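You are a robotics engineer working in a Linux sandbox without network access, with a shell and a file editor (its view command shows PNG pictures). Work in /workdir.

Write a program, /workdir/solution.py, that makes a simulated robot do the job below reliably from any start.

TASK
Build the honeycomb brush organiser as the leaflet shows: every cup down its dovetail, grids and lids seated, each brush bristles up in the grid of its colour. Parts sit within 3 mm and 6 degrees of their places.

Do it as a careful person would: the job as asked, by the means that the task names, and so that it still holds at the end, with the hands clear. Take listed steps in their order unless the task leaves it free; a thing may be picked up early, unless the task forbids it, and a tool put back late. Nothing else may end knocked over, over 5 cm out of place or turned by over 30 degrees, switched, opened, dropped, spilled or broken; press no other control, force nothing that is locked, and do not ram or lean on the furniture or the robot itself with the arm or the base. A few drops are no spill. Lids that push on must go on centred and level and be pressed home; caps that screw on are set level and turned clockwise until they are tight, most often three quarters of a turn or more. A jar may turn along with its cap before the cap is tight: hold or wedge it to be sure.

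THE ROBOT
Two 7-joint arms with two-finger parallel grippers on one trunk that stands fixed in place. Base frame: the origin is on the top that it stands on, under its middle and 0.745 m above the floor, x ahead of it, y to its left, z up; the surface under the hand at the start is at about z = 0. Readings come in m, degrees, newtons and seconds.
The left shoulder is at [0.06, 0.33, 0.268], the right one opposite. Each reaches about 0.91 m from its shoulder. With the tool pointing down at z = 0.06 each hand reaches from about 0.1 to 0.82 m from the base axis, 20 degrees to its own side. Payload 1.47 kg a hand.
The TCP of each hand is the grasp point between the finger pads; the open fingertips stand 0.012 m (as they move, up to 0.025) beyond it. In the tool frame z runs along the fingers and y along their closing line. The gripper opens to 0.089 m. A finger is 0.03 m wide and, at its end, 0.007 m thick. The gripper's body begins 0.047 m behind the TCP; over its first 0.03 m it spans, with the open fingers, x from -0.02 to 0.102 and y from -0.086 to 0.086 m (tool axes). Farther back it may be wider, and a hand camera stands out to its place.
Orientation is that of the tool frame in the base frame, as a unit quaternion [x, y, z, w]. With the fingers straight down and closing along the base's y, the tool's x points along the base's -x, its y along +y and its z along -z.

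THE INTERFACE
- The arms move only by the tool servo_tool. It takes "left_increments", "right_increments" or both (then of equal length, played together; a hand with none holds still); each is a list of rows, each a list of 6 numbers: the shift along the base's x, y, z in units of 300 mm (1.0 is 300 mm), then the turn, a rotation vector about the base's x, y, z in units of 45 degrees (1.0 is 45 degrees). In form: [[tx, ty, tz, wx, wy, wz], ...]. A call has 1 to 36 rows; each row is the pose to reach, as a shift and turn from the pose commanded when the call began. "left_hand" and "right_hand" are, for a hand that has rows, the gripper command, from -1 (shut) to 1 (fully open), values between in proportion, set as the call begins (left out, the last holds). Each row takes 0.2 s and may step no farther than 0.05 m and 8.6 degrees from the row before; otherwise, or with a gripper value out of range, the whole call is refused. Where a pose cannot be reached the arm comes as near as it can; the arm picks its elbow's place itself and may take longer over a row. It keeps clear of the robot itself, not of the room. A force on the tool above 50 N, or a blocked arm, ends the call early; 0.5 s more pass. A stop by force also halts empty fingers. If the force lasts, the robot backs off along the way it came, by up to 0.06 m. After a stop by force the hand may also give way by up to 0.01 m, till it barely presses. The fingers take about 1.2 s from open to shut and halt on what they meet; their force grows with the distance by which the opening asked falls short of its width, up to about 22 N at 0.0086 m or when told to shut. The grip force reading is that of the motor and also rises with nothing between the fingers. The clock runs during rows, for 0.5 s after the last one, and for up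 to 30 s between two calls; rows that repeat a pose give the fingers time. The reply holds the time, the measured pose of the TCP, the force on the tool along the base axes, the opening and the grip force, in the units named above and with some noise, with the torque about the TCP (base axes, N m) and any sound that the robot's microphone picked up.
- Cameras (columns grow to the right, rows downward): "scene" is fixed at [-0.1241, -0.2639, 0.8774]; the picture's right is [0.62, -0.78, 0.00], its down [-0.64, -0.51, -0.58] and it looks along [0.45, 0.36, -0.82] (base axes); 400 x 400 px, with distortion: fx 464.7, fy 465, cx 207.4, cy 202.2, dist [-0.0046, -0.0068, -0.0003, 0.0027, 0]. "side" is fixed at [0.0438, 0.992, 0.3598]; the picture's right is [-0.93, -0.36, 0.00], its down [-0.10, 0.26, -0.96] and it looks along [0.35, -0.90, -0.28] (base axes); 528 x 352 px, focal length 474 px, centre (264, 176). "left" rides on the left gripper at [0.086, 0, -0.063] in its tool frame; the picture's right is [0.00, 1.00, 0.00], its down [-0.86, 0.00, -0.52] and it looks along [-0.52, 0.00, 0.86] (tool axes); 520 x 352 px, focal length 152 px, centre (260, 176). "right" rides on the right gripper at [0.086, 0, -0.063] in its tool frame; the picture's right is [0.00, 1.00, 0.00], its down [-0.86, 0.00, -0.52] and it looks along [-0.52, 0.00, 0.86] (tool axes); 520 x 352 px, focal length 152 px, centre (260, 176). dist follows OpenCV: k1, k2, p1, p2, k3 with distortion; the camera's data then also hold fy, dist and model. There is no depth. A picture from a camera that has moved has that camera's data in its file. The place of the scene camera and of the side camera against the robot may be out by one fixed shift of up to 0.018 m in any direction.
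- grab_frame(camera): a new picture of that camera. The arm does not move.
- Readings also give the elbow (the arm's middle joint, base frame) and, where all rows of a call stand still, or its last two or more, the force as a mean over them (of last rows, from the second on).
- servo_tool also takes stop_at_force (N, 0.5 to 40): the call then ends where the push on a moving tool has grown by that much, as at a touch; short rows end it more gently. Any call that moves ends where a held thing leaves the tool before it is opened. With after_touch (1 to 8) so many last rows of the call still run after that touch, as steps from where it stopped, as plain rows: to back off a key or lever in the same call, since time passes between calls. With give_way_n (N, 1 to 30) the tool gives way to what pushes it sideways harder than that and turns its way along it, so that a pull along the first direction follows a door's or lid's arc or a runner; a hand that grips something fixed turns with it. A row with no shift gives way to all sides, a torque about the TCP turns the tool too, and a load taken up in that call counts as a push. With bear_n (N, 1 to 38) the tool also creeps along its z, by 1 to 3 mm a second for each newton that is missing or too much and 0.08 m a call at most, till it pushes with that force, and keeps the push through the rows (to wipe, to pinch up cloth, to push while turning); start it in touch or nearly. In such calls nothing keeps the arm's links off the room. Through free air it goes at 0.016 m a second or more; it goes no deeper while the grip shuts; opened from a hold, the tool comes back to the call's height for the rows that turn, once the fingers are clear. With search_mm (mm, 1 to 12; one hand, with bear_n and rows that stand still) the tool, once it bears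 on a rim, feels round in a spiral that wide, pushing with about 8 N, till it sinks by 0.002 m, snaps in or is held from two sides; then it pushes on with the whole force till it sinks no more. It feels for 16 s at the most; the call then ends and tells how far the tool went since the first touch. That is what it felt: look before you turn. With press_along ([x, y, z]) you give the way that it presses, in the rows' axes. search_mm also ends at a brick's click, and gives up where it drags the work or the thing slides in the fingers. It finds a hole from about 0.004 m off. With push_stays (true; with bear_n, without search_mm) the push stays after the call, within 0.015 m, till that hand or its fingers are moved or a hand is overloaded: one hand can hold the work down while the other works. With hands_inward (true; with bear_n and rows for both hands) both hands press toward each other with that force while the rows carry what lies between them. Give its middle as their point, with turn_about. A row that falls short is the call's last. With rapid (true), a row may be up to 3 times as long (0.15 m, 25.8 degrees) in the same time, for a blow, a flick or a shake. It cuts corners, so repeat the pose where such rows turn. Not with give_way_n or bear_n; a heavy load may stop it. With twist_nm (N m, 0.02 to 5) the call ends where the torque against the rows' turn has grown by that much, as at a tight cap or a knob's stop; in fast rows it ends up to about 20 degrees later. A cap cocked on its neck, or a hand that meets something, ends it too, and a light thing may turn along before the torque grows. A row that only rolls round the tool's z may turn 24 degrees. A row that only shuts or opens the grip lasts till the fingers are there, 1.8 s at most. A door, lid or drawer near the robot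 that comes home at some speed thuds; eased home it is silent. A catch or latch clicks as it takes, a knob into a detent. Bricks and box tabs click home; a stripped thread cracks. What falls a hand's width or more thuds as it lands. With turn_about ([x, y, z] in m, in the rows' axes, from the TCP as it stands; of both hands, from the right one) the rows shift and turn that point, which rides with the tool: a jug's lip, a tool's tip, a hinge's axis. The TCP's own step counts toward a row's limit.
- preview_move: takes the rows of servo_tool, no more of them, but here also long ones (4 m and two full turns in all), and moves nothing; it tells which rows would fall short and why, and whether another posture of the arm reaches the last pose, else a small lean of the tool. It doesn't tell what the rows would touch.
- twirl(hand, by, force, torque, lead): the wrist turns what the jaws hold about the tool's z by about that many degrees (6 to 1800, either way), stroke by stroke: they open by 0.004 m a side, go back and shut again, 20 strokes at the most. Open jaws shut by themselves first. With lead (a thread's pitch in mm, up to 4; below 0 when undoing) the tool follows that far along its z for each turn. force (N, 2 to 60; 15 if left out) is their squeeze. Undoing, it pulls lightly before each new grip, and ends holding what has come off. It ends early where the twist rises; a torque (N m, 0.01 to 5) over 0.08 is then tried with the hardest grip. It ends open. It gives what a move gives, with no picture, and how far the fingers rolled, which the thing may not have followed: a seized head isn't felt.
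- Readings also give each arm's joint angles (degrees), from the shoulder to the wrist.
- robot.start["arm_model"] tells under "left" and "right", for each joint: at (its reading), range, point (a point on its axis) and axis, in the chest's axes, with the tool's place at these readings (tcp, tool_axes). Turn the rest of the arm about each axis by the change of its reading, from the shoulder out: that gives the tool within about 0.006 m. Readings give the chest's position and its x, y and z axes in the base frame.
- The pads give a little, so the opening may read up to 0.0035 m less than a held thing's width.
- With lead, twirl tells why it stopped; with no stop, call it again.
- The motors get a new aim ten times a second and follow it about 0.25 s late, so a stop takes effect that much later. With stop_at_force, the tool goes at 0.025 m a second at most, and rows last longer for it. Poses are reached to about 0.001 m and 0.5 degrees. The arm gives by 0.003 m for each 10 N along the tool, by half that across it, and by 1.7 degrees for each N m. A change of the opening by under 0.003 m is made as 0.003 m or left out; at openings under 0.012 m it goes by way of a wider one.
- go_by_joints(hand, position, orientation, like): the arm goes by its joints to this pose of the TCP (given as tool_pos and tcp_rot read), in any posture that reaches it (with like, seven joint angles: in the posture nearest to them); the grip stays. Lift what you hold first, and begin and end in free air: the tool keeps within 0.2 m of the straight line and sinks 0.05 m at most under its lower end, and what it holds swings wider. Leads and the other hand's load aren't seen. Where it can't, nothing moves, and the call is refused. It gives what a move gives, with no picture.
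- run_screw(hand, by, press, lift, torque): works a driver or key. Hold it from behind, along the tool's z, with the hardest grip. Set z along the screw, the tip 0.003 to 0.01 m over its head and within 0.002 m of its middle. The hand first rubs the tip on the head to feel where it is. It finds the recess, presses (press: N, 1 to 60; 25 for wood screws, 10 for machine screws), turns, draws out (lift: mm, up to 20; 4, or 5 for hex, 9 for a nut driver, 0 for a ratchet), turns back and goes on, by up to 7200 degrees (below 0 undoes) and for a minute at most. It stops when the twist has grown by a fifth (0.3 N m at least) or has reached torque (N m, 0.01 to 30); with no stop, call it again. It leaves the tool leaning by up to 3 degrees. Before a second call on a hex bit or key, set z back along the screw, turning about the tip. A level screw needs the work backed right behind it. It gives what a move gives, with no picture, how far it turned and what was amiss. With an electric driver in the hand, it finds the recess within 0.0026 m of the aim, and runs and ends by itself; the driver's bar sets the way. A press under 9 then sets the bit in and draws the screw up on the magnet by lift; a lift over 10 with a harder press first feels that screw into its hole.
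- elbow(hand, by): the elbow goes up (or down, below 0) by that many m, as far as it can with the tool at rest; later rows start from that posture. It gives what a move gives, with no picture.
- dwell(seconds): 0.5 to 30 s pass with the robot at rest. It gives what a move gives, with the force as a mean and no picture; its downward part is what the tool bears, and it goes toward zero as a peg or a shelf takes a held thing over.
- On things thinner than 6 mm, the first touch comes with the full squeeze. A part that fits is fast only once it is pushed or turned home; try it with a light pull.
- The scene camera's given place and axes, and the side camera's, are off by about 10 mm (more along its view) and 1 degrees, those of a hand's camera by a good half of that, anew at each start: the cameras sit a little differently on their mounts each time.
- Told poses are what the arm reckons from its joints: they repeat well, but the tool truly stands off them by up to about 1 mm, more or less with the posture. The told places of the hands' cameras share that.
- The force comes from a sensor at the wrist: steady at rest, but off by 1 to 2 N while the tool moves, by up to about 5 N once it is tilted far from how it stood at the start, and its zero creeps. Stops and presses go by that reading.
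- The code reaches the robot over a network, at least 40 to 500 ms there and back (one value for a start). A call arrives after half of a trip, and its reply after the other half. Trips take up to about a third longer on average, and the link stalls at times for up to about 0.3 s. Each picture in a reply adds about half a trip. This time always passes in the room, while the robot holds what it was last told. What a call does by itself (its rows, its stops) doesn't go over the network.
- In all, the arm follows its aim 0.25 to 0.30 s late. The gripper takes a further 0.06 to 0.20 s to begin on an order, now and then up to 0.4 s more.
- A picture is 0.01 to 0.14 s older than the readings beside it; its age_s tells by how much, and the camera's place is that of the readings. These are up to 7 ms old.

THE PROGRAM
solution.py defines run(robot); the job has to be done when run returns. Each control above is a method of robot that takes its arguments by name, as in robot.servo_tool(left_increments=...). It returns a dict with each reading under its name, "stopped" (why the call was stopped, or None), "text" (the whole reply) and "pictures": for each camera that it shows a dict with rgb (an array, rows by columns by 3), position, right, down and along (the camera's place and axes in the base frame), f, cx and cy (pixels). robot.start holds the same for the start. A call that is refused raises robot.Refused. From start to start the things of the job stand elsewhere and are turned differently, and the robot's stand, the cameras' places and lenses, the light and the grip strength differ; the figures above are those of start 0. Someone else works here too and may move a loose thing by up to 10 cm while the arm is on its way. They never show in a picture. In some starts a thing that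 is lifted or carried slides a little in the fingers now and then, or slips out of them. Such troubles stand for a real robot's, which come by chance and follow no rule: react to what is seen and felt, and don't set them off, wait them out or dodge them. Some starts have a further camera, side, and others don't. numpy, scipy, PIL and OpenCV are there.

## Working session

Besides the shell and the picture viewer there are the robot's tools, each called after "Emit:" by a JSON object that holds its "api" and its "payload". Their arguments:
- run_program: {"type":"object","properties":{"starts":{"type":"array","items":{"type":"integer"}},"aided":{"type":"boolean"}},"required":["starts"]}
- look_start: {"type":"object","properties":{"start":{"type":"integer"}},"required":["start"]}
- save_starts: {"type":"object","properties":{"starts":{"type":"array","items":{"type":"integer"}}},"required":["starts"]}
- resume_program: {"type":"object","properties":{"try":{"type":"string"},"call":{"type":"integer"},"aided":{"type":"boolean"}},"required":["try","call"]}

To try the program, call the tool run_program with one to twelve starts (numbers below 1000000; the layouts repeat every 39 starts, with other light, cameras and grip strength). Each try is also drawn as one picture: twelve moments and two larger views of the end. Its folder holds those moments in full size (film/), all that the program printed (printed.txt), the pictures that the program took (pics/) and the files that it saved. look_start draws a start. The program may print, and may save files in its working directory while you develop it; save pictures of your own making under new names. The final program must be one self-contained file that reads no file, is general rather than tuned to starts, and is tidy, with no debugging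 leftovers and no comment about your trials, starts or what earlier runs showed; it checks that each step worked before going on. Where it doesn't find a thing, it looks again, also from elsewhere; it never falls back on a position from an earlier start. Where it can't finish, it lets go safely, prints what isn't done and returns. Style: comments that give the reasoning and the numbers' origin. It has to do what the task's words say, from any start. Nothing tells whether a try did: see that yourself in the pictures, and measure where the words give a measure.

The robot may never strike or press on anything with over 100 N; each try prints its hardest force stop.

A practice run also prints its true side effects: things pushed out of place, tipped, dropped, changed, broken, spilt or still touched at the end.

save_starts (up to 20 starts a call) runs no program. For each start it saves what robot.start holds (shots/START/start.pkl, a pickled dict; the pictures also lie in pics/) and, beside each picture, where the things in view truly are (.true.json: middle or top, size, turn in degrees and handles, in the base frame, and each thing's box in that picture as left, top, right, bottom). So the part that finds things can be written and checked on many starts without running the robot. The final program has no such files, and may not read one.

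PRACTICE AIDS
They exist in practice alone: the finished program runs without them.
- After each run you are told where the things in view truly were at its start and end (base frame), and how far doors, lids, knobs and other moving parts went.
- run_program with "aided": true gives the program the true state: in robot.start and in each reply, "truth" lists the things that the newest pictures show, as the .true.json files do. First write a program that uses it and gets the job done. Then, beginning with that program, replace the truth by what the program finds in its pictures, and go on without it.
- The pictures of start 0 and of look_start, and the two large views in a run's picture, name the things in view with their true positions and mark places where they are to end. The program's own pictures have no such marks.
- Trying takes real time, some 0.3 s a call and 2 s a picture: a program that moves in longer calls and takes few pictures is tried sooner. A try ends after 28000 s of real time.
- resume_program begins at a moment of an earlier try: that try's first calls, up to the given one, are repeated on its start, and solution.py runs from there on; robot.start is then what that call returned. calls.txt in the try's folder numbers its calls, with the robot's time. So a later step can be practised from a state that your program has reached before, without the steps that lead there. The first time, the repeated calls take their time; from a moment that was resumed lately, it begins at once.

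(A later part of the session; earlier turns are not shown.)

Emit:
{"api": "run_program", "payload": {"starts": [8,10,13,17], "aided": true}}

```text
start 8: the program ran to its end; ended at 3254 s after 1430 calls; force stops 0; side effects: none; picture: runs/024_start8/film.png
truly, at the start (base frame, m): honeycomb stand middle [0.367, 0.126, 0.036], turned 86.0 degrees; tall hexagon cup middle [0.306, 0.298, 0.054], turned 25.0 degrees; black brush grid middle [0.384, -0.097, 0.022], turned -89.0 degrees; black eye brush middle [0.365, -0.163, 0.088], turned -89.0 degrees; black eye brush middle [0.409, -0.208, 0.088], turned -89.0 degrees; black eye brush middle [0.366, -0.253, 0.088], turned -89.0 degrees; tall hexagon cup middle [0.402, 0.305, 0.054], turned 112.0 degrees; purple brush grid middle [0.317, -0.123, 0.022], turned -89.0 degrees; purple cheek brush middle [0.408, -0.163, 0.088], turned -89.0 degrees; purple cheek brush middle [0.366, -0.208, 0.088], turned -89.0 degrees; purple cheek brush middle [0.409, -0.253, 0.088], turned -89.0 degrees; medium hexagon cup middle [0.271, 0.389, 0.043], turned -1.0 degrees; hexagon lid middle [0.249, -0.094, 0.022], turned -89.0 degrees; medium hexagon cup middle [0.346, 0.387, 0.043], turned -89.0 degrees; hexagon lid middle [0.25, -0.174, 0.022], turned -89.0 degrees; low hexagon cup middle [0.211, 0.5, 0.03], turned 36.0 degrees
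truly, at the end (base frame, m): honeycomb stand middle [0.367, 0.126, 0.036], turned 86.0 degrees; tall hexagon cup middle [0.407, 0.099, 0.058], turned -34.0 degrees; black brush grid middle [0.413, 0.149, 0.109], turned -92.0 degrees; black eye brush middle [0.4, 0.149, 0.096], turned 93.0 degrees; black eye brush middle [0.419, 0.16, 0.096], turned -62.0 degrees; black eye brush middle [0.419, 0.137, 0.096], turned -47.0 degrees; tall hexagon cup middle [0.411, 0.148, 0.058], turned 28.0 degrees; purple brush grid middle [0.41, 0.097, 0.109], turned -93.0 degrees; purple cheek brush middle [0.396, 0.098, 0.096], turned 27.0 degrees; purple cheek brush middle [0.416, 0.086, 0.096], turned -146.0 degrees; purple cheek brush middle [0.417, 0.108, 0.096], turned -63.0 degrees; medium hexagon cup middle [0.364, 0.076, 0.047], turned -93.0 degrees; hexagon lid middle [0.319, 0.103, 0.065], turned -34.0 degrees; medium hexagon cup middle [0.369, 0.176, 0.047], turned 87.0 degrees; hexagon lid middle [0.369, 0.18, 0.087], turned -34.0 degrees; low hexagon cup middle [0.322, 0.105, 0.036], turned -154.0 degrees
.73 387 d(-0.2 -0.0 0.0|-0.0 -0.0 0.0)
3246 seated? purple brush 0.63 149 d(-1.2 0.0 1.5|0.4 0.7 0.3) home 0.60 d(-0.5 0.0 0.0|0.2 0.1 -0.0)
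3246 seated? purple brush 0.58 113 d(-0.5 -1.4 2.0|-1.2 0.4 0.3) home 0.50 d(-0.2 -0.2 0.0|0.1 0.0 -0.0)
3246 seated? purple brush 0.64 134 d(0.8 0.3 1.5|0.0 -0.0 0.3) home 0.61 d(0.5 0.2 0.0|-0.1 0.7 0.0)
3246 seated? black brush 0.63 101 d(-0.6 -1.2 2.4|-0.7 0.6 -0.1) home 0.59 d(0.1 -0.0 0.0|-0.1 -0.2 -0.0)
3246 seated? black brush 0.59 96 d(0.2 0.0 2.0|0.2 -0.4 -0.1) home 0.54 d(-0.1 0.0 0.0|0.1 0.5 -0.0)
3246 seated? black brush 0.55 117 d(-1.4 -0.5 2.1|1.0 -0.3 -0.1) home 0.54 d(-0.3 -0.5 0.0|0.2 0.0 0.0)
3246 seated? purple grid 0.70 319 d(0.2 0.4 -0.1|-0.4 0.0 1.6) home 0.70 d(0.2 0.4 -0.0|-0.0 -0.0 1.1)
3246 seated? black grid 0.66 301 d(-0.1 -0.8 -0.4|0.6 0.3 -0.4) home 0.67 d(0.0 -0.9 -0.0|0.0 0.0 -0.2)
3246 seated? lid 0.71 255 d(-0.9 0.2 -0.4|0.8 1.2 -1.0) home 0.69 d(-0.9 0.1 -0.0|0.0 0.0 -0.7)
3246 seated? lid 0.72 259 d(0.5 0.3 -0.1|0.8 -0.2 0.1) home 0.71 d(0.5 0.4 -0.0|0.0 -0.0 -0.0)
3246 seated? lid 0.70 237 d(-0.0 -0.0 -0.1|0.9 -1.1 0.4) home 0.69 d(-0.0 -0.0 0.0|0.0 -0.0 0.3)
3246 seated? low 0.61 88 d(0.3 0.5 1.2|0.9 -0.5 -0.5) home 0.61 d(0.5 0.5 -0.0|-0.0 0.0 0.1)
3246 rail after [4, 2, -1, 0, -3, 0] mouth 0
3246 seated? low 0.57 277 d(0.3 -0.2 -0.8|-0.3 -0.7 0.5) home 0.56 d(0.2 -0.2 -0.0|-0.0 -0.0 0.2)
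3246 rail after [2, 0, -3, -5, -6, 0] mouth 52
3246 seated? medium 0.72 110 d(0.4 0.6 1.6|0.1 -1.1 0.3) home 0.61 d(-0.2 0.2 0.0|-0.0 -0.0 -0.0)
3246 rail after [1, 0, -2, 1, -2, -4] mouth 0
3246 seated? medium 0.68 121 d(0.3 -0.3 0.2|-0.3 -0.5 1.0) home 0.67 d(0.1 -0.2 0.0|0.0 -0.0 0.8)
3246 rail after [3, 0, -3, -2, -1, 0] mouth 0
3246 seated? tall 0.73 142 d(-0.5 -0.3 0.4|0.9 -0.4 1.7) home 0.66 d(-0.6 -0.8 0.0|0.0 -0.0 1.2)
3246 rail after [0, 0, -3, -1, -3, 0] mouth 0
3246 seated? tall 0.74 146 d(-0.8 -0.1 2.1|-0.2 0.1 0.0) home 0.69 d(-0.7 0.1 0.0|0.0 0.0 -0.5)
3246 rail after [0, 0, -3, -3, 1, 0] mouth 0
3246 travel left (0.205 0.777 0.300 y-146 t180) [-72, -2, 0, 107, 0, 75, 0] 1
Not done: these parts are not in their places: lid.
VERDICT ta 1.5,0 t0 y0 | ta 0.8,0 t0 y2 | me 0.6,0 t0 y1 | me 1.5,0 t0 y1 | lo 49.0,-0 t0 y60 | lo 0.9,-0 t0 y0 | li 52.7,1 t0 y0 | li 0.5,1 t0 y-0 | li 53.4,-22 t0 y0 | li 2.1,0 t0 y0 | bg 1.6,1 t0 y2 | pg 1.0,1 t0 y1 | bb 1.4,0 t2 y0 | bb 2.9,0 t1 y0 | bb 1.8,0 t0 y0 | pb 1.5,0 t0 y0 | pb 1.4,0 t0 y0 | pb 1.9,0 t0 y0
calls 1430 sim 3253.9 real 6185 cpu 2595

start 10: the program ran to its end; ended at 3214 s after 1464 calls; force stops 0; side effects: none; picture: runs/024_start10/film.png
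truly, at the start (base frame, m): honeycomb stand middle [0.214, 0.106, 0.036], turned 168.0 degrees; tall hexagon cup middle [0.237, 0.321, 0.054], turned -115.0 degrees; black brush grid middle [0.401, -0.059, 0.022], turned -68.0 degrees; black eye brush middle [0.365, -0.166, 0.088], turned -90.0 degrees; black eye brush middle [0.408, -0.211, 0.088], turned -90.0 degrees; black eye brush middle [0.365, -0.256, 0.088], turned -90.0 degrees; tall hexagon cup middle [0.413, 0.317, 0.054], turned 127.0 degrees; purple brush grid middle [0.405, 0.037, 0.014], turned -10.0 degrees; purple cheek brush middle [0.408, -0.166, 0.088], turned -90.0 degrees; purple cheek brush middle [0.365, -0.211, 0.088], turned -90.0 degrees; purple cheek brush middle [0.408, -0.256, 0.088], turned -90.0 degrees; medium hexagon cup middle [0.275, 0.406, 0.043], turned 0.0 degrees; hexagon lid middle [0.249, -0.081, 0.022], turned 32.0 degrees; medium hexagon cup middle [0.446, 0.401, 0.041], turned 87.0 degrees; hexagon lid middle [0.25, -0.175, 0.022], turned -90.0 degrees; low hexagon cup middle [0.255, 0.504, 0.032], turned -66.0 degrees
truly, at the end (base frame, m): honeycomb stand middle [0.214, 0.106, 0.036], turned 168.0 degrees; tall hexagon cup middle [0.263, 0.096, 0.058], turned -11.0 degrees; black brush grid middle [0.401, -0.059, 0.022], turned -68.0 degrees; black eye brush middle [0.365, -0.166, 0.088], turned -90.0 degrees; black eye brush middle [0.408, -0.211, 0.088], turned -90.0 degrees; black eye brush middle [0.365, -0.256, 0.088], turned -90.0 degrees; tall hexagon cup middle [0.443, 0.241, 0.024], turned 94.0 degrees; purple brush grid middle [0.265, 0.096, 0.109], turned 49.0 degrees; purple cheek brush middle [0.267, 0.11, 0.096], turned -34.0 degrees; purple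 cheek brush middle [0.253, 0.092, 0.096], turned -1.0 degrees; purple cheek brush middle [0.275, 0.087, 0.096], turned 174.0 degrees; medium hexagon cup middle [0.229, 0.059, 0.047], turned -72.0 degrees; hexagon lid middle [0.163, 0.118, 0.065], turned -132.0 degrees; medium hexagon cup middle [0.199, 0.153, 0.047], turned 107.0 degrees; hexagon lid middle [0.199, 0.157, 0.087], turned -73.0 degrees; low hexagon cup middle [0.181, 0.069, 0.036], turned -131.0 degrees
left (0.214 0.107 0.226 y55 t175) [51, -43, 0, 153, 5, 68, -76] 1
3194 travel left (0.173 0.050 0.228 y55 t165) [76, -25, 0, 140, -12, 75, -45] 1
3196 travel left (0.207 0.037 0.228 y85 t165) [68, -16, 0, 132, -7, 78, -25] 1
3199 travel left (0.282 0.089 0.228 y165 t165) [43, -16, 0, 132, 7, 78, 25] 1
3201 travel left (0.244 0.171 0.228 y-115 t165) [27, -50, 0, 158, 16, 73, 87] 1
3205 hub 0.82 406 d(-0.1 -0.7 -0.0|-0.0 -0.0 0.1)
3205 seated? purple brush 0.42 122 d(-2.6 -1.1 2.4|0.0 2.9 -0.1) home 0.41 d(-1.4 1.6 0.0|0.1 -0.3 -0.0)
3205 seated? purple brush 0.65 108 d(-0.4 1.1 1.2|0.3 -0.2 -0.0) home 0.60 d(-0.5 0.6 0.0|-0.2 -0.2 -0.0)
3205 seated? purple brush 0.36 126 d(-0.8 2.3 1.1|0.7 1.3 -0.1) home 0.48 d(-1.9 2.3 0.0|-0.3 -0.6 -0.0)
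3205 seated? purple grid 0.76 317 d(-0.7 0.6 -0.6|0.0 0.2 0.6) home 0.73 d(-0.6 0.7 -0.0|0.0 0.0 0.3)
3205 seated? lid 0.81 267 d(0.4 0.2 -1.0|0.5 -0.4 -0.6) home 0.75 d(0.6 -0.1 -0.0|0.0 -0.0 -0.3)
3205 seated? lid 0.80 264 d(0.2 -0.4 -0.9|0.8 -0.2 0.0) home 0.76 d(0.2 -0.4 -0.0|0.0 -0.0 -0.0)
3205 seated? lid 0.81 233 d(-0.0 0.1 -1.4|1.6 -0.9 0.2) home 0.74 d(0.1 0.1 -0.0|-0.0 -0.0 0.5)
3205 seated? lid 0.79 212 d(0.2 0.1 -1.1|0.3 -0.9 -0.0) home 0.73 d(0.4 -0.3 -0.0|0.0 -0.0 -0.0)
3205 seated? low 0.74 85 d(0.4 -0.2 0.4|0.1 0.7 0.5) home 0.72 d(0.5 0.0 0.0|0.0 0.0 0.3)
3205 rail after [5, 0, -5, -4, -7, 0] mouth 0
3205 seated? low 0.74 71 d(0.9 -0.1 0.8|-1.3 0.6 0.1) home 0.68 d(0.9 0.6 0.0|-0.0 0.0 -0.2)
3205 rail after [3, 0, 0, -4, -5, 0] mouth 0
3205 seated? medium 0.77 155 d(1.7 0.1 1.8|0.5 0.2 -0.8) home 0.66 d(1.4 -0.2 0.0|0.0 0.0 -0.6)
3205 rail after [0, -6, -7, 2, -1, 0] mouth 0
3205 seated? medium 0.73 140 d(-0.2 0.0 1.9|-0.0 0.5 -0.2) home 0.64 d(0.1 0.1 0.0|-0.0 -0.0 -0.5)
3205 rail after [1, 0, -4, -2, -3, 0] mouth 0
3205 seated? tall 0.77 164 d(0.4 0.3 0.3|-0.2 -0.1 0.3) home 0.77 d(0.3 0.4 0.0|-0.0 -0.0 0.1)
3205 rail after [3, 0, 1, -5, -3, -3] mouth 0
3205 travel left (0.205 0.777 0.300 y-146 t180) [-72, -2, 0, 107, 0, 75, 0] 2
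Not done: these parts are not in their places: tall, black grid, black brush, black brush, black brush.
VERDICT ta 0.5,0 t0 y1 | ta 49.6,0 t0 y-59 | me 0.5,0 t0 y0 | me 0.5,0 t0 y-1 | lo 49.9,-0 t0 y61 | lo 0.3,-0 t0 y1 | li 1.2,1 t0 y0 | li 53.6,1 t0 y0 | li 91.8,-22 t0 y0 | li 1.5,0 t0 y-1 | bg 254.4,-86 t0 y4 | pg 1.2,1 t0 y1 | bb 320.5,-8 t0 y0 | bb 343.2,-8 t0 y0 | bb 332.9,-8 t0 y0 | pb 0.9,0 t6 y0 | pb 2.6,0 t1 y0 | pb 1.1,0 t8 y0
calls 1462 sim 3213.9 real 3950 cpu 649

start 13: the program ran to its end; ended at 3303 s after 1645 calls; force stops 0; side effects: none; picture: runs/024_start13/film.png
truly, at the start (base frame, m): honeycomb stand middle [0.344, 0.19, 0.036], turned 9.0 degrees; tall hexagon cup middle [0.259, 0.417, 0.054], turned -20.0 degrees; black brush grid middle [0.385, 0.0, 0.022], turned -90.0 degrees; black eye brush middle [0.365, -0.066, 0.088], turned -90.0 degrees; black eye brush middle [0.408, -0.111, 0.088], turned -90.0 degrees; black eye brush middle [0.365, -0.156, 0.088], turned -90.0 degrees; tall hexagon cup middle [0.348, 0.358, 0.054], turned 127.0 degrees; purple brush grid middle [0.317, -0.025, 0.022], turned -90.0 degrees; purple cheek brush middle [0.408, -0.066, 0.088], turned -90.0 degrees; purple cheek brush middle [0.365, -0.111, 0.088], turned -90.0 degrees; purple cheek brush middle [0.408, -0.156, 0.088], turned -90.0 degrees; medium hexagon cup middle [0.286, 0.49, 0.043], turned -20.0 degrees; hexagon lid middle [0.208, 0.019, 0.019], turned 161.0 degrees; medium hexagon cup middle [0.386, 0.454, 0.043], turned 160.0 degrees; hexagon lid middle [0.25, -0.075, 0.022], turned -90.0 degrees; low hexagon cup middle [0.352, 0.599, 0.031], turned 89.0 degrees
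truly, at the end (base frame, m): honeycomb stand middle [0.344, 0.19, 0.036], turned 9.0 degrees; tall hexagon cup middle [0.393, 0.198, 0.058], turned 9.0 degrees; black brush grid middle [0.396, 0.198, 0.109], turned -111.0 degrees; black eye brush middle [0.407, 0.207, 0.096], turned -23.0 degrees; black eye brush middle [0.383, 0.202, 0.096], turned 146.0 degrees; black eye brush middle [0.398, 0.186, 0.096], turned -66.0 degrees; tall hexagon cup middle [0.375, 0.151, 0.058], turned -52.0 degrees; purple brush grid middle [0.377, 0.148, 0.109], turned -112.0 degrees; purple cheek brush middle [0.365, 0.153, 0.096], turned -63.0 degrees; purple cheek brush middle [0.388, 0.157, 0.096], turned -21.0 degrees; purple cheek brush middle [0.379, 0.135, 0.096], turned -97.0 degrees; medium hexagon cup middle [0.362, 0.236, 0.047], turned 68.0 degrees; hexagon lid middle [0.363, 0.24, 0.087], turned -172.0 degrees; medium hexagon cup middle [0.326, 0.144, 0.047], turned -112.0 degrees; hexagon lid middle [0.118, 0.188, 0.014], turned -8.0 degrees; low hexagon cup middle [0.295, 0.182, 0.036], turned -171.0 degrees
 d(0.0 0.0 0.0|-0.0 0.0 0.0)
3295 seated? purple brush 0.67 132 d(-0.0 -0.1 2.1|-0.3 -0.5 0.4) home 0.62 d(-0.1 -0.0 0.0|-0.3 -0.3 0.0)
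3295 seated? purple brush 0.66 133 d(-0.4 1.7 1.6|0.6 0.4 0.4) home 0.60 d(-0.1 0.8 0.0|-0.1 0.3 -0.0)
3295 seated? purple brush 0.67 122 d(0.1 -0.6 1.4|0.1 -0.1 0.4) home 0.61 d(0.2 -0.5 0.0|0.3 -0.4 0.0)
3295 seated? black brush 0.66 137 d(-0.8 0.8 1.9|1.0 0.5 0.0) home 0.59 d(-0.1 -0.1 0.0|0.1 -0.1 -0.0)
3295 seated? black brush 0.68 117 d(0.2 1.3 1.2|1.5 0.1 0.0) home 0.68 d(0.4 1.1 0.0|1.2 -0.0 0.0)
3295 seated? black brush 0.68 114 d(-0.3 0.4 1.7|0.2 1.0 0.0) home 0.66 d(0.1 0.2 0.0|0.1 0.6 0.0)
3295 seated? purple grid 0.74 308 d(0.9 -1.4 -0.2|1.2 0.3 -1.0) home 0.73 d(0.9 -1.4 -0.0|0.0 0.0 -0.7)
3295 seated? black grid 0.69 325 d(0.0 0.3 -1.0|-1.8 0.4 0.3) home 0.65 d(-0.2 0.3 -0.0|-0.0 -0.0 0.2)
3295 seated? lid 0.78 269 d(0.1 0.5 -0.3|-1.6 -0.3 0.6) home 0.75 d(0.1 0.4 -0.0|-0.0 -0.0 0.3)
3295 seated? lid 0.76 228 d(0.1 0.3 -0.4|-0.5 -0.5 0.2) home 0.75 d(0.1 0.3 -0.0|-0.0 -0.0 0.2)
3295 seated? lid 0.78 245 d(0.1 0.2 -0.7|-0.7 -0.5 1.0) home 0.76 d(0.2 0.2 -0.0|-0.0 -0.0 0.6)
3295 seated? low 0.75 63 d(1.5 -0.4 0.8|0.4 0.2 -0.9) home 0.74 d(1.9 -0.5 0.0|0.0 0.0 -0.1)
3295 rail after [0, 0, -6, 2, -3, -1] mouth 0
3295 seated? low 0.81 105 d(1.5 1.1 1.2|0.6 -0.1 -1.1) home 0.77 d(1.2 0.3 0.0|0.0 -0.0 -0.8)
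3295 rail after [4, 0, -5, -3, -3, 0] mouth 0
3295 seated? medium 0.71 101 d(0.2 -0.0 1.0|0.8 -0.3 -1.3) home 0.65 d(0.1 -0.3 0.0|0.0 0.0 -1.0)
3295 rail after [1, 0, -1, -1, -5, 0] mouth 0
3295 seated? medium 0.64 314 d(-0.6 0.3 -1.1|-0.0 0.3 -1.1) home 0.63 d(-0.4 0.3 -0.0|-0.0 0.0 -0.6)
3295 rail after [0, 0, -3, -2, -4, 0] mouth 43
3295 seated? tall 0.77 153 d(-0.0 -0.2 1.2|-0.1 0.3 -0.3) home 0.73 d(-0.1 -0.2 0.0|-0.0 0.0 -0.3)
3295 rail after [0, 0, -3, -3, -2, 0] mouth 0
3295 seated? tall 0.67 151 d(-0.8 0.3 -1.3|0.3 0.1 -0.7) home 0.65 d(-1.0 0.1 -0.0|-0.0 -0.0 -0.1)
3295 rail after [1, 0, -1, -2, -4, 0] mouth 0
3295 travel left (0.205 0.777 0.300 y-146 t180) [-72, -2, 0, 107, 0, 75, 0] 2
Not done: these parts are not in their places: lid.
VERDICT ta 0.5,0 t0 y-1 | ta 0.3,0 t0 y0 | me 0.5,0 t0 y-1 | me 0.5,0 t0 y-1 | lo 49.9,-0 t0 y60 | lo 0.3,-0 t0 y0 | li 53.0,22 t0 y-1 | li 92.0,22 t0 y-1 | li 106.4,0 t0 y-1 | li 0.6,0 t0 y-1 | bg 0.4,1 t0 y0 | pg 0.9,1 t0 y-1 | bb 0.7,0 t0 y0 | bb 0.7,0 t0 y0 | bb 1.4,0 t0 y0 | pb 1.0,0 t0 y0 | pb 0.5,0 t0 y0 | pb 0.6,0 t0 y0
calls 1643 sim 3303.4 real 5489 cpu 1812

start 17: the program ran to its end; ended at 1815 s after 1138 calls; force stops 0; side effects: none; picture: runs/024_start17/film.png
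truly, at the start (base frame, m): honeycomb stand middle [0.231, 0.08, 0.036], turned 117.0 degrees; tall hexagon cup middle [0.229, 0.318, 0.054], turned -1.0 degrees; black brush grid middle [0.367, -0.105, 0.022], turned -88.0 degrees; black eye brush middle [0.35, -0.172, 0.088], turned -88.0 degrees; black eye brush middle [0.395, -0.215, 0.088], turned -88.0 degrees; black eye brush middle [0.354, -0.262, 0.088], turned -88.0 degrees; tall hexagon cup middle [0.354, 0.262, 0.054], turned 8.0 degrees; purple brush grid middle [0.301, -0.133, 0.022], turned -88.0 degrees; purple cheek brush middle [0.393, -0.17, 0.088], turned -88.0 degrees; purple cheek brush middle [0.352, -0.217, 0.088], turned -88.0 degrees; purple cheek brush middle [0.397, -0.26, 0.088], turned -88.0 degrees; medium hexagon cup middle [0.271, 0.391, 0.043], turned -14.0 degrees; hexagon lid middle [0.232, -0.106, 0.022], turned -88.0 degrees; medium hexagon cup middle [0.34, 0.353, 0.043], turned -9.0 degrees; hexagon lid middle [0.236, -0.186, 0.022], turned -88.0 degrees; low hexagon cup middle [0.284, 0.486, 0.032], turned 151.0 degrees
truly, at the end (base frame, m): honeycomb stand middle [0.231, 0.081, 0.036], turned 116.0 degrees; tall hexagon cup middle [0.28, 0.078, 0.058], turned -3.0 degrees; black brush grid middle [0.259, 0.125, 0.109], turned -62.0 degrees; black eye brush middle [0.248, 0.118, 0.096], turned -30.0 degrees; black eye brush middle [0.259, 0.137, 0.096], turned -99.0 degrees; black eye brush middle [0.271, 0.118, 0.096], turned 30.0 degrees; tall hexagon cup middle [0.258, 0.123, 0.058], turned 57.0 degrees; purple brush grid middle [0.283, 0.078, 0.109], turned -61.0 degrees; purple cheek brush middle [0.283, 0.092, 0.096], turned -58.0 degrees; purple cheek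 brush middle [0.272, 0.072, 0.096], turned -1.0 degrees; purple cheek brush middle [0.294, 0.072, 0.096], turned -14.0 degrees; medium hexagon cup middle [0.253, 0.037, 0.047], turned -63.0 degrees; hexagon lid middle [0.255, 0.034, 0.087], turned -63.0 degrees; medium hexagon cup middle [0.208, 0.125, 0.047], turned 118.0 degrees; hexagon lid middle [0.207, 0.127, 0.087], turned -2.0 degrees; low hexagon cup middle [0.181, 0.082, 0.036], turned 179.0 degrees
107 d(0.2 -0.6 1.8|0.4 0.1 -0.7) home 0.57 d(0.6 -1.0 0.0|0.0 -0.1 0.0)
1807 seated? purple brush 0.58 97 d(-0.4 0.5 1.8|0.3 -0.2 -0.7) home 0.57 d(-1.4 -0.7 -0.0|-0.5 0.4 -0.0)
1807 seated? purple brush 0.70 114 d(-0.8 -0.1 1.7|-0.2 0.3 -0.7) home 0.65 d(-0.3 0.1 0.0|-0.2 -0.2 -0.0)
1807 seated? black brush 0.65 91 d(0.5 0.2 2.4|0.5 0.3 -0.9) home 0.61 d(0.5 0.0 0.0|0.2 0.3 0.0)
1807 seated? black brush 0.63 83 d(-1.3 0.1 1.8|-0.1 0.9 -0.9) home 0.64 d(-0.3 -0.1 0.0|-0.3 -0.3 -0.0)
1807 seated? black brush 0.66 96 d(0.7 0.7 2.3|0.5 0.2 -0.9) home 0.60 d(1.0 0.8 0.0|0.4 -0.4 0.0)
1807 seated? purple grid 0.73 302 d(0.8 -0.1 -0.0|-0.2 0.5 1.7) home 0.73 d(0.7 -0.1 -0.0|-0.0 0.0 1.3)
1807 seated? black grid 0.69 276 d(-0.2 0.3 -0.5|-0.6 -0.3 1.4) home 0.69 d(-0.1 0.2 -0.0|-0.0 -0.0 1.0)
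1807 seated? lid 0.70 239 d(-0.2 -0.8 -0.2|0.9 -0.2 -0.3) home 0.70 d(-0.2 -0.7 -0.0|0.0 -0.0 -0.2)
1807 seated? lid 0.74 241 d(-0.2 0.6 -0.1|1.0 0.5 0.2) home 0.73 d(-0.2 0.6 -0.0|0.0 0.0 0.1)
1807 seated? lid 0.71 231 d(0.3 -0.2 -0.4|1.3 -0.1 1.1) home 0.69 d(0.4 -0.2 -0.0|0.0 -0.0 0.4)
1807 seated? lid 0.73 217 d(0.7 0.2 -0.1|1.1 -1.0 0.4) home 0.71 d(0.6 0.2 -0.0|0.0 -0.0 0.5)
1807 seated? low 0.70 86 d(0.4 -0.8 0.3|0.2 -0.3 1.4) home 0.70 d(0.4 -0.7 0.0|0.0 -0.0 0.6)
1807 rail after [3, 0, -2, 0, -4, 0] mouth 0
1807 seated? low 0.71 54 d(0.4 -2.5 0.2|0.6 0.9 2.4) home 0.69 d(0.5 -2.6 0.0|-0.0 0.0 1.1)
1807 rail after [2, 0, -2, -3, -2, 0] mouth 0
1807 seated? medium 0.74 116 d(-0.3 0.0 2.2|1.0 0.4 0.4) home 0.72 d(-0.2 0.0 0.0|-0.0 -0.0 0.5)
1807 rail after [1, 0, -2, -3, -1, 0] mouth 0
1807 seated? medium 0.64 107 d(0.4 0.9 0.7|-0.7 -0.7 0.3) home 0.66 d(-0.2 0.7 0.0|-0.0 -0.0 0.6)
1807 rail after [2, 0, 0, 0, -2, 0] mouth 0
1807 seated? tall 0.76 146 d(0.2 0.4 0.8|0.6 -0.3 1.1) home 0.71 d(0.0 0.1 0.0|0.0 -0.0 0.6)
1807 rail after [0, 0, -2, -1, -1, 0] mouth 0
1807 seated? tall 0.74 130 d(-0.6 0.4 0.6|0.0 -0.0 0.7) home 0.73 d(-0.8 0.5 -0.0|-0.0 -0.0 0.5)
1807 rail after [0, 0, -4, -3, 0, 0] mouth 0
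1807 travel left (0.205 0.777 0.300 y-146 t180) [-72, -2, 0, 107, 0, 75, 0] 2
Done: all 18 parts are in their places.
VERDICT ta 0.8,0 t0 y1 | ta 1.1,0 t0 y1 | me 0.8,0 t0 y1 | me 1.4,0 t0 y2 | lo 2.5,0 t0 y3 | lo 47.7,0 t0 y-57 | li 51.2,23 t0 y2 | li 53.7,23 t0 y1 | li 1.0,1 t0 y1 | li 1.7,1 t0 y2 | bg 1.6,1 t0 y2 | pg 1.0,1 t0 y3 | bb 0.6,0 t0 y0 | bb 2.7,0 t1 y0 | bb 1.4,0 t0 y0 | pb 2.1,0 t0 y0 | pb 2.3,0 t0 y0 | pb 0.4,0 t0 y0
calls 1138 sim 1815.4 real 6278 cpu 3761
```

```bash
cd /workdir && for s in 8 10 13 17; do echo "=== $s"; grep -E "Setback|slipped|SHOVE|put down|STOP|REFUSED|CRASH|INDUCED|PLAN|PICK" runs/024_start$s/printed.txt | cut -c1-170 | awk '{k=$0; sub(/^[0-9]+ /,"",k); if(k==p){n++} else {if(n) print "   x" n+1; n=0; print; p=k}}' | grep -v "PICK" | head -70; done
```

```text
=== 8
PLAN {'c': {4}, 'l': {4, 5}, 'b': {3, 4}}
INDUCED low 0.51 (0.408 0.225 0.181 y-81 t167)
Setback: the fingers have closed further.
The part has slipped out of the fingers.
Setback: the low is not where it was.
INDUCED lid 0.86 (0.378 0.026 0.207 y-161 t165)
Setback: the fingers have closed further.
The part has slipped out of the fingers.
Setback: the lid is not where it was.
Setback: no grasp fits a lid.
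   x8
INDUCED black brush 0.54 (0.439 0.035 0.343 y-114 t145)
Setback: the fingers have closed further.
The part has slipped out of the fingers.
INDUCED purple brush 0.71 (0.438 0.001 0.311 y84 t153)
Setback: the fingers have closed further.
The part has slipped out of the fingers.
Setback: the purple brush or something beside it stopped the fingers.
Setback: the purple brush or something beside it stopped the fingers.
Setback: no black brush is in sight.
   x2
1590 put down black brush (0.250 0.071 0.005 y45 t90)
Setback: no grasp fits a lid.
   x3
Setback: the lid is not where it was.
Setback: the lid is not where it was.
Setback: no grasp fits a lid.
Setback: no lid is in sight.
   x3
2366 SHOVE lid (0.442 -0.200 0.053 y-167 t93) (0.412 -0.200 0.086 y-164 t180) [0.035 0.    0.   ]
Setback: the lid had to be pushed into the open.
2504 SHOVE lid (0.443 -0.242 0.045 y-135 t93) (0.413 -0.242 0.079 y-164 t180) [0.035 0.    0.   ]
Setback: the lid had to be pushed into the open.
Setback: no lid is in sight.
2713 SHOVE lid (0.442 -0.239 0.051 y179 t94) (0.413 -0.239 0.087 y-164 t180) [0.035 0.    0.   ]
Setback: the lid had to be pushed into the open.
Setback: no lid is in sight.
2925 SHOVE lid (0.442 -0.219 0.050 y-180 t93) (0.413 -0.219 0.086 y-164 t180) [0.035 0.    0.   ]
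Setback: the lid had to be pushed into the open.
Setback: no lid is in sight.
Setback: no grasp fits a lid.
=== 10
PLAN {'c': {0}, 'l': {2, 4}, 'b': {2, 3}}
INDUCED tall 0.34 (0.380 0.230 0.224 y-22 t180)
Setback: the fingers have closed further.
The part has slipped out of the fingers.
   REFUSED go_by_joints it found no way there; nothing moved
   x2
Setback: the tall is not where it was.
Setback: the tall or something beside it stopped the fingers.
Setback: the tall or something beside it stopped the fingers.
Setback: the tall or something beside it stopped the fingers.
Setback: the tall or something beside it stopped the fingers.
Setback: the tall or something beside it stopped the fingers.
Setback: the tall or something beside it stopped the fingers.
Setback: the tall or something beside it stopped the fingers.
Setback: the tall or something beside it stopped the fingers.
INDUCED lid 0.30 (0.285 -0.137 0.228 y-56 t174)
Setback: the fingers have closed further.
The part has slipped out of the fingers.
INDUCED lid 0.37 (0.272 -0.063 0.230 y47 t179)
Setback: the fingers have closed further.
The part has slipped out of the fingers.
INDUCED purple brush 0.65 (0.373 -0.044 0.332 y120 t145)
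Setback: the fingers have closed further.
The part has slipped out of the fingers.
Setback: the tall or something beside it stopped the fingers.
Setback: the tall or something beside it stopped the fingers.
Setback: the tall or something beside it stopped the fingers.
Setback: the tall or something beside it stopped the fingers.
Setback: the tall or something beside it stopped the fingers.
Setback: the tall or something beside it stopped the fingers.
Setback: the tall or something beside it stopped the fingers.
Setback: the tall or something beside it stopped the fingers.
Setback: the tall or something beside it stopped the fingers.
2415 put down purple brush (0.457 0.167 0.008 y-105 t90)
Setback: the tall or something beside it stopped the fingers.
Setback: the tall or something beside it stopped the fingers.
Setback: the tall or something beside it stopped the fingers.
Setback: the tall or something beside it stopped the fingers.
Setback: the tall or something beside it stopped the fingers.
Setback: the tall or something beside it stopped the fingers.
Setback: the tall or something beside it stopped the fingers.
Setback: the tall or something beside it stopped the fingers.
   STOP 1349 servo_tool stopped in row 11 (left hand): the held thing left the tool; the commanded pose is now the measured one
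Setback: the left hand was stopped on its way.
The part has slipped out of the fingers.
Setback: no purple brush is in sight.
=== 13
PLAN {'c': {5}, 'l': {0, 1}, 'b': {1, 2}}
Setback: the medium is not where it was.
INDUCED low 0.54 (0.392 0.340 0.207 y-37 t173)
Setback: the fingers have closed further.
The part has slipped out of the fingers.
381 put down low (0.459 0.325 0.026 y-165 t90)
441 put down low (0.437 0.340 0.000 y0 t0)
   REFUSED go_by_joints it found no way there; nothing moved
INDUCED lid 0.87 (0.298 0.151 0.183 y3 t180)
Setback: the fingers have closed further.
The part has slipped out of the fingers.
INDUCED lid 0.67 (0.280 0.164 0.170 y-160 t180)
Setback: the fingers have closed further.
The part has slipped out of the fingers.
Setback: no lid is in sight.
Setback: no grasp fits a lid.
   x8
INDUCED purple brush 0.47 (0.438 -0.043 0.353 y108 t148)
Setback: the fingers have closed further.
The part has slipped out of the fingers.
INDUCED black brush 0.40 (0.396 0.071 0.331 y-79 t145)
Setback: the fingers have closed further.
The part has slipped out of the fingers.
   REFUSED go_by_joints it found no way there; nothing moved
Setback: the black brush or something beside it stopped the fingers.
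Setback: the black brush or something beside it stopped the fingers.
Setback: the black brush is not where it was.
2027 put down purple brush (0.119 0.080 0.008 y-75 t90)
Setback: no grasp fits a lid.
   x8
Setback: the lid is not where it was.
2406 SHOVE lid (0.443 -0.071 0.045 y-135 t93) (0.413 -0.071 0.079 y-164 t180) [0.035 0.    0.   ]
Setback: the lid had to be pushed into the open.
Setback: the lid is not where it was.
Setback: the lid is not where it was.
Setback: no lid is in sight.
2809 SHOVE lid (0.443 -0.126 0.047 y-149 t93) (0.407 -0.126 0.079 y-164 t180) [0.035 0.    0.   ]
Setback: the lid had to be pushed into the open.
Setback: no lid is in sight.
Setback: the lid is not where it was.
Setback: the lid is not between the fingers.
Setback: the lid is not where it was.
=== 17
PLAN {'c': {3}, 'l': {0, 3}, 'b': {2, 3}}
INDUCED medium 0.72 (0.313 0.131 0.206 y-79 t165)
Setback: the fingers have closed further.
The part has slipped out of the fingers.
358 put down medium (0.383 0.145 0.026 y150 t90)
Setback: something is in the way of the medium.
   x4
431 put down medium (0.382 0.178 0.000 y135 t0)
Setback: the medium is turned otherwise than it seemed.
INDUCED lid 0.95 (0.181 0.078 0.174 y-49 t180)
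Setback: the fingers have closed further.
The part has slipped out of the fingers.
Setback: something is in the way of the lid.
   x4
648 put down lid (0.410 0.090 0.000 y-45 t0)
Setback: something is in the way of the lid.
   x3
INDUCED black grid 0.69 (0.308 0.068 0.228 y46 t166)
Setback: the fingers have closed further.
The part has slipped out of the fingers.
Setback: the black grid is not where it was.
INDUCED black brush 0.47 (0.382 -0.032 0.326 y-138 t149)
Setback: the fingers have closed further.
The part has slipped out of the fingers.
INDUCED purple brush 0.31 (0.392 -0.178 0.321 y71 t147)
Setback: the fingers have closed further.
The part has slipped out of the fingers.
Setback: no black brush is in sight.
   x4
1568 put down black brush (0.410 0.171 0.005 y30 t90)
```

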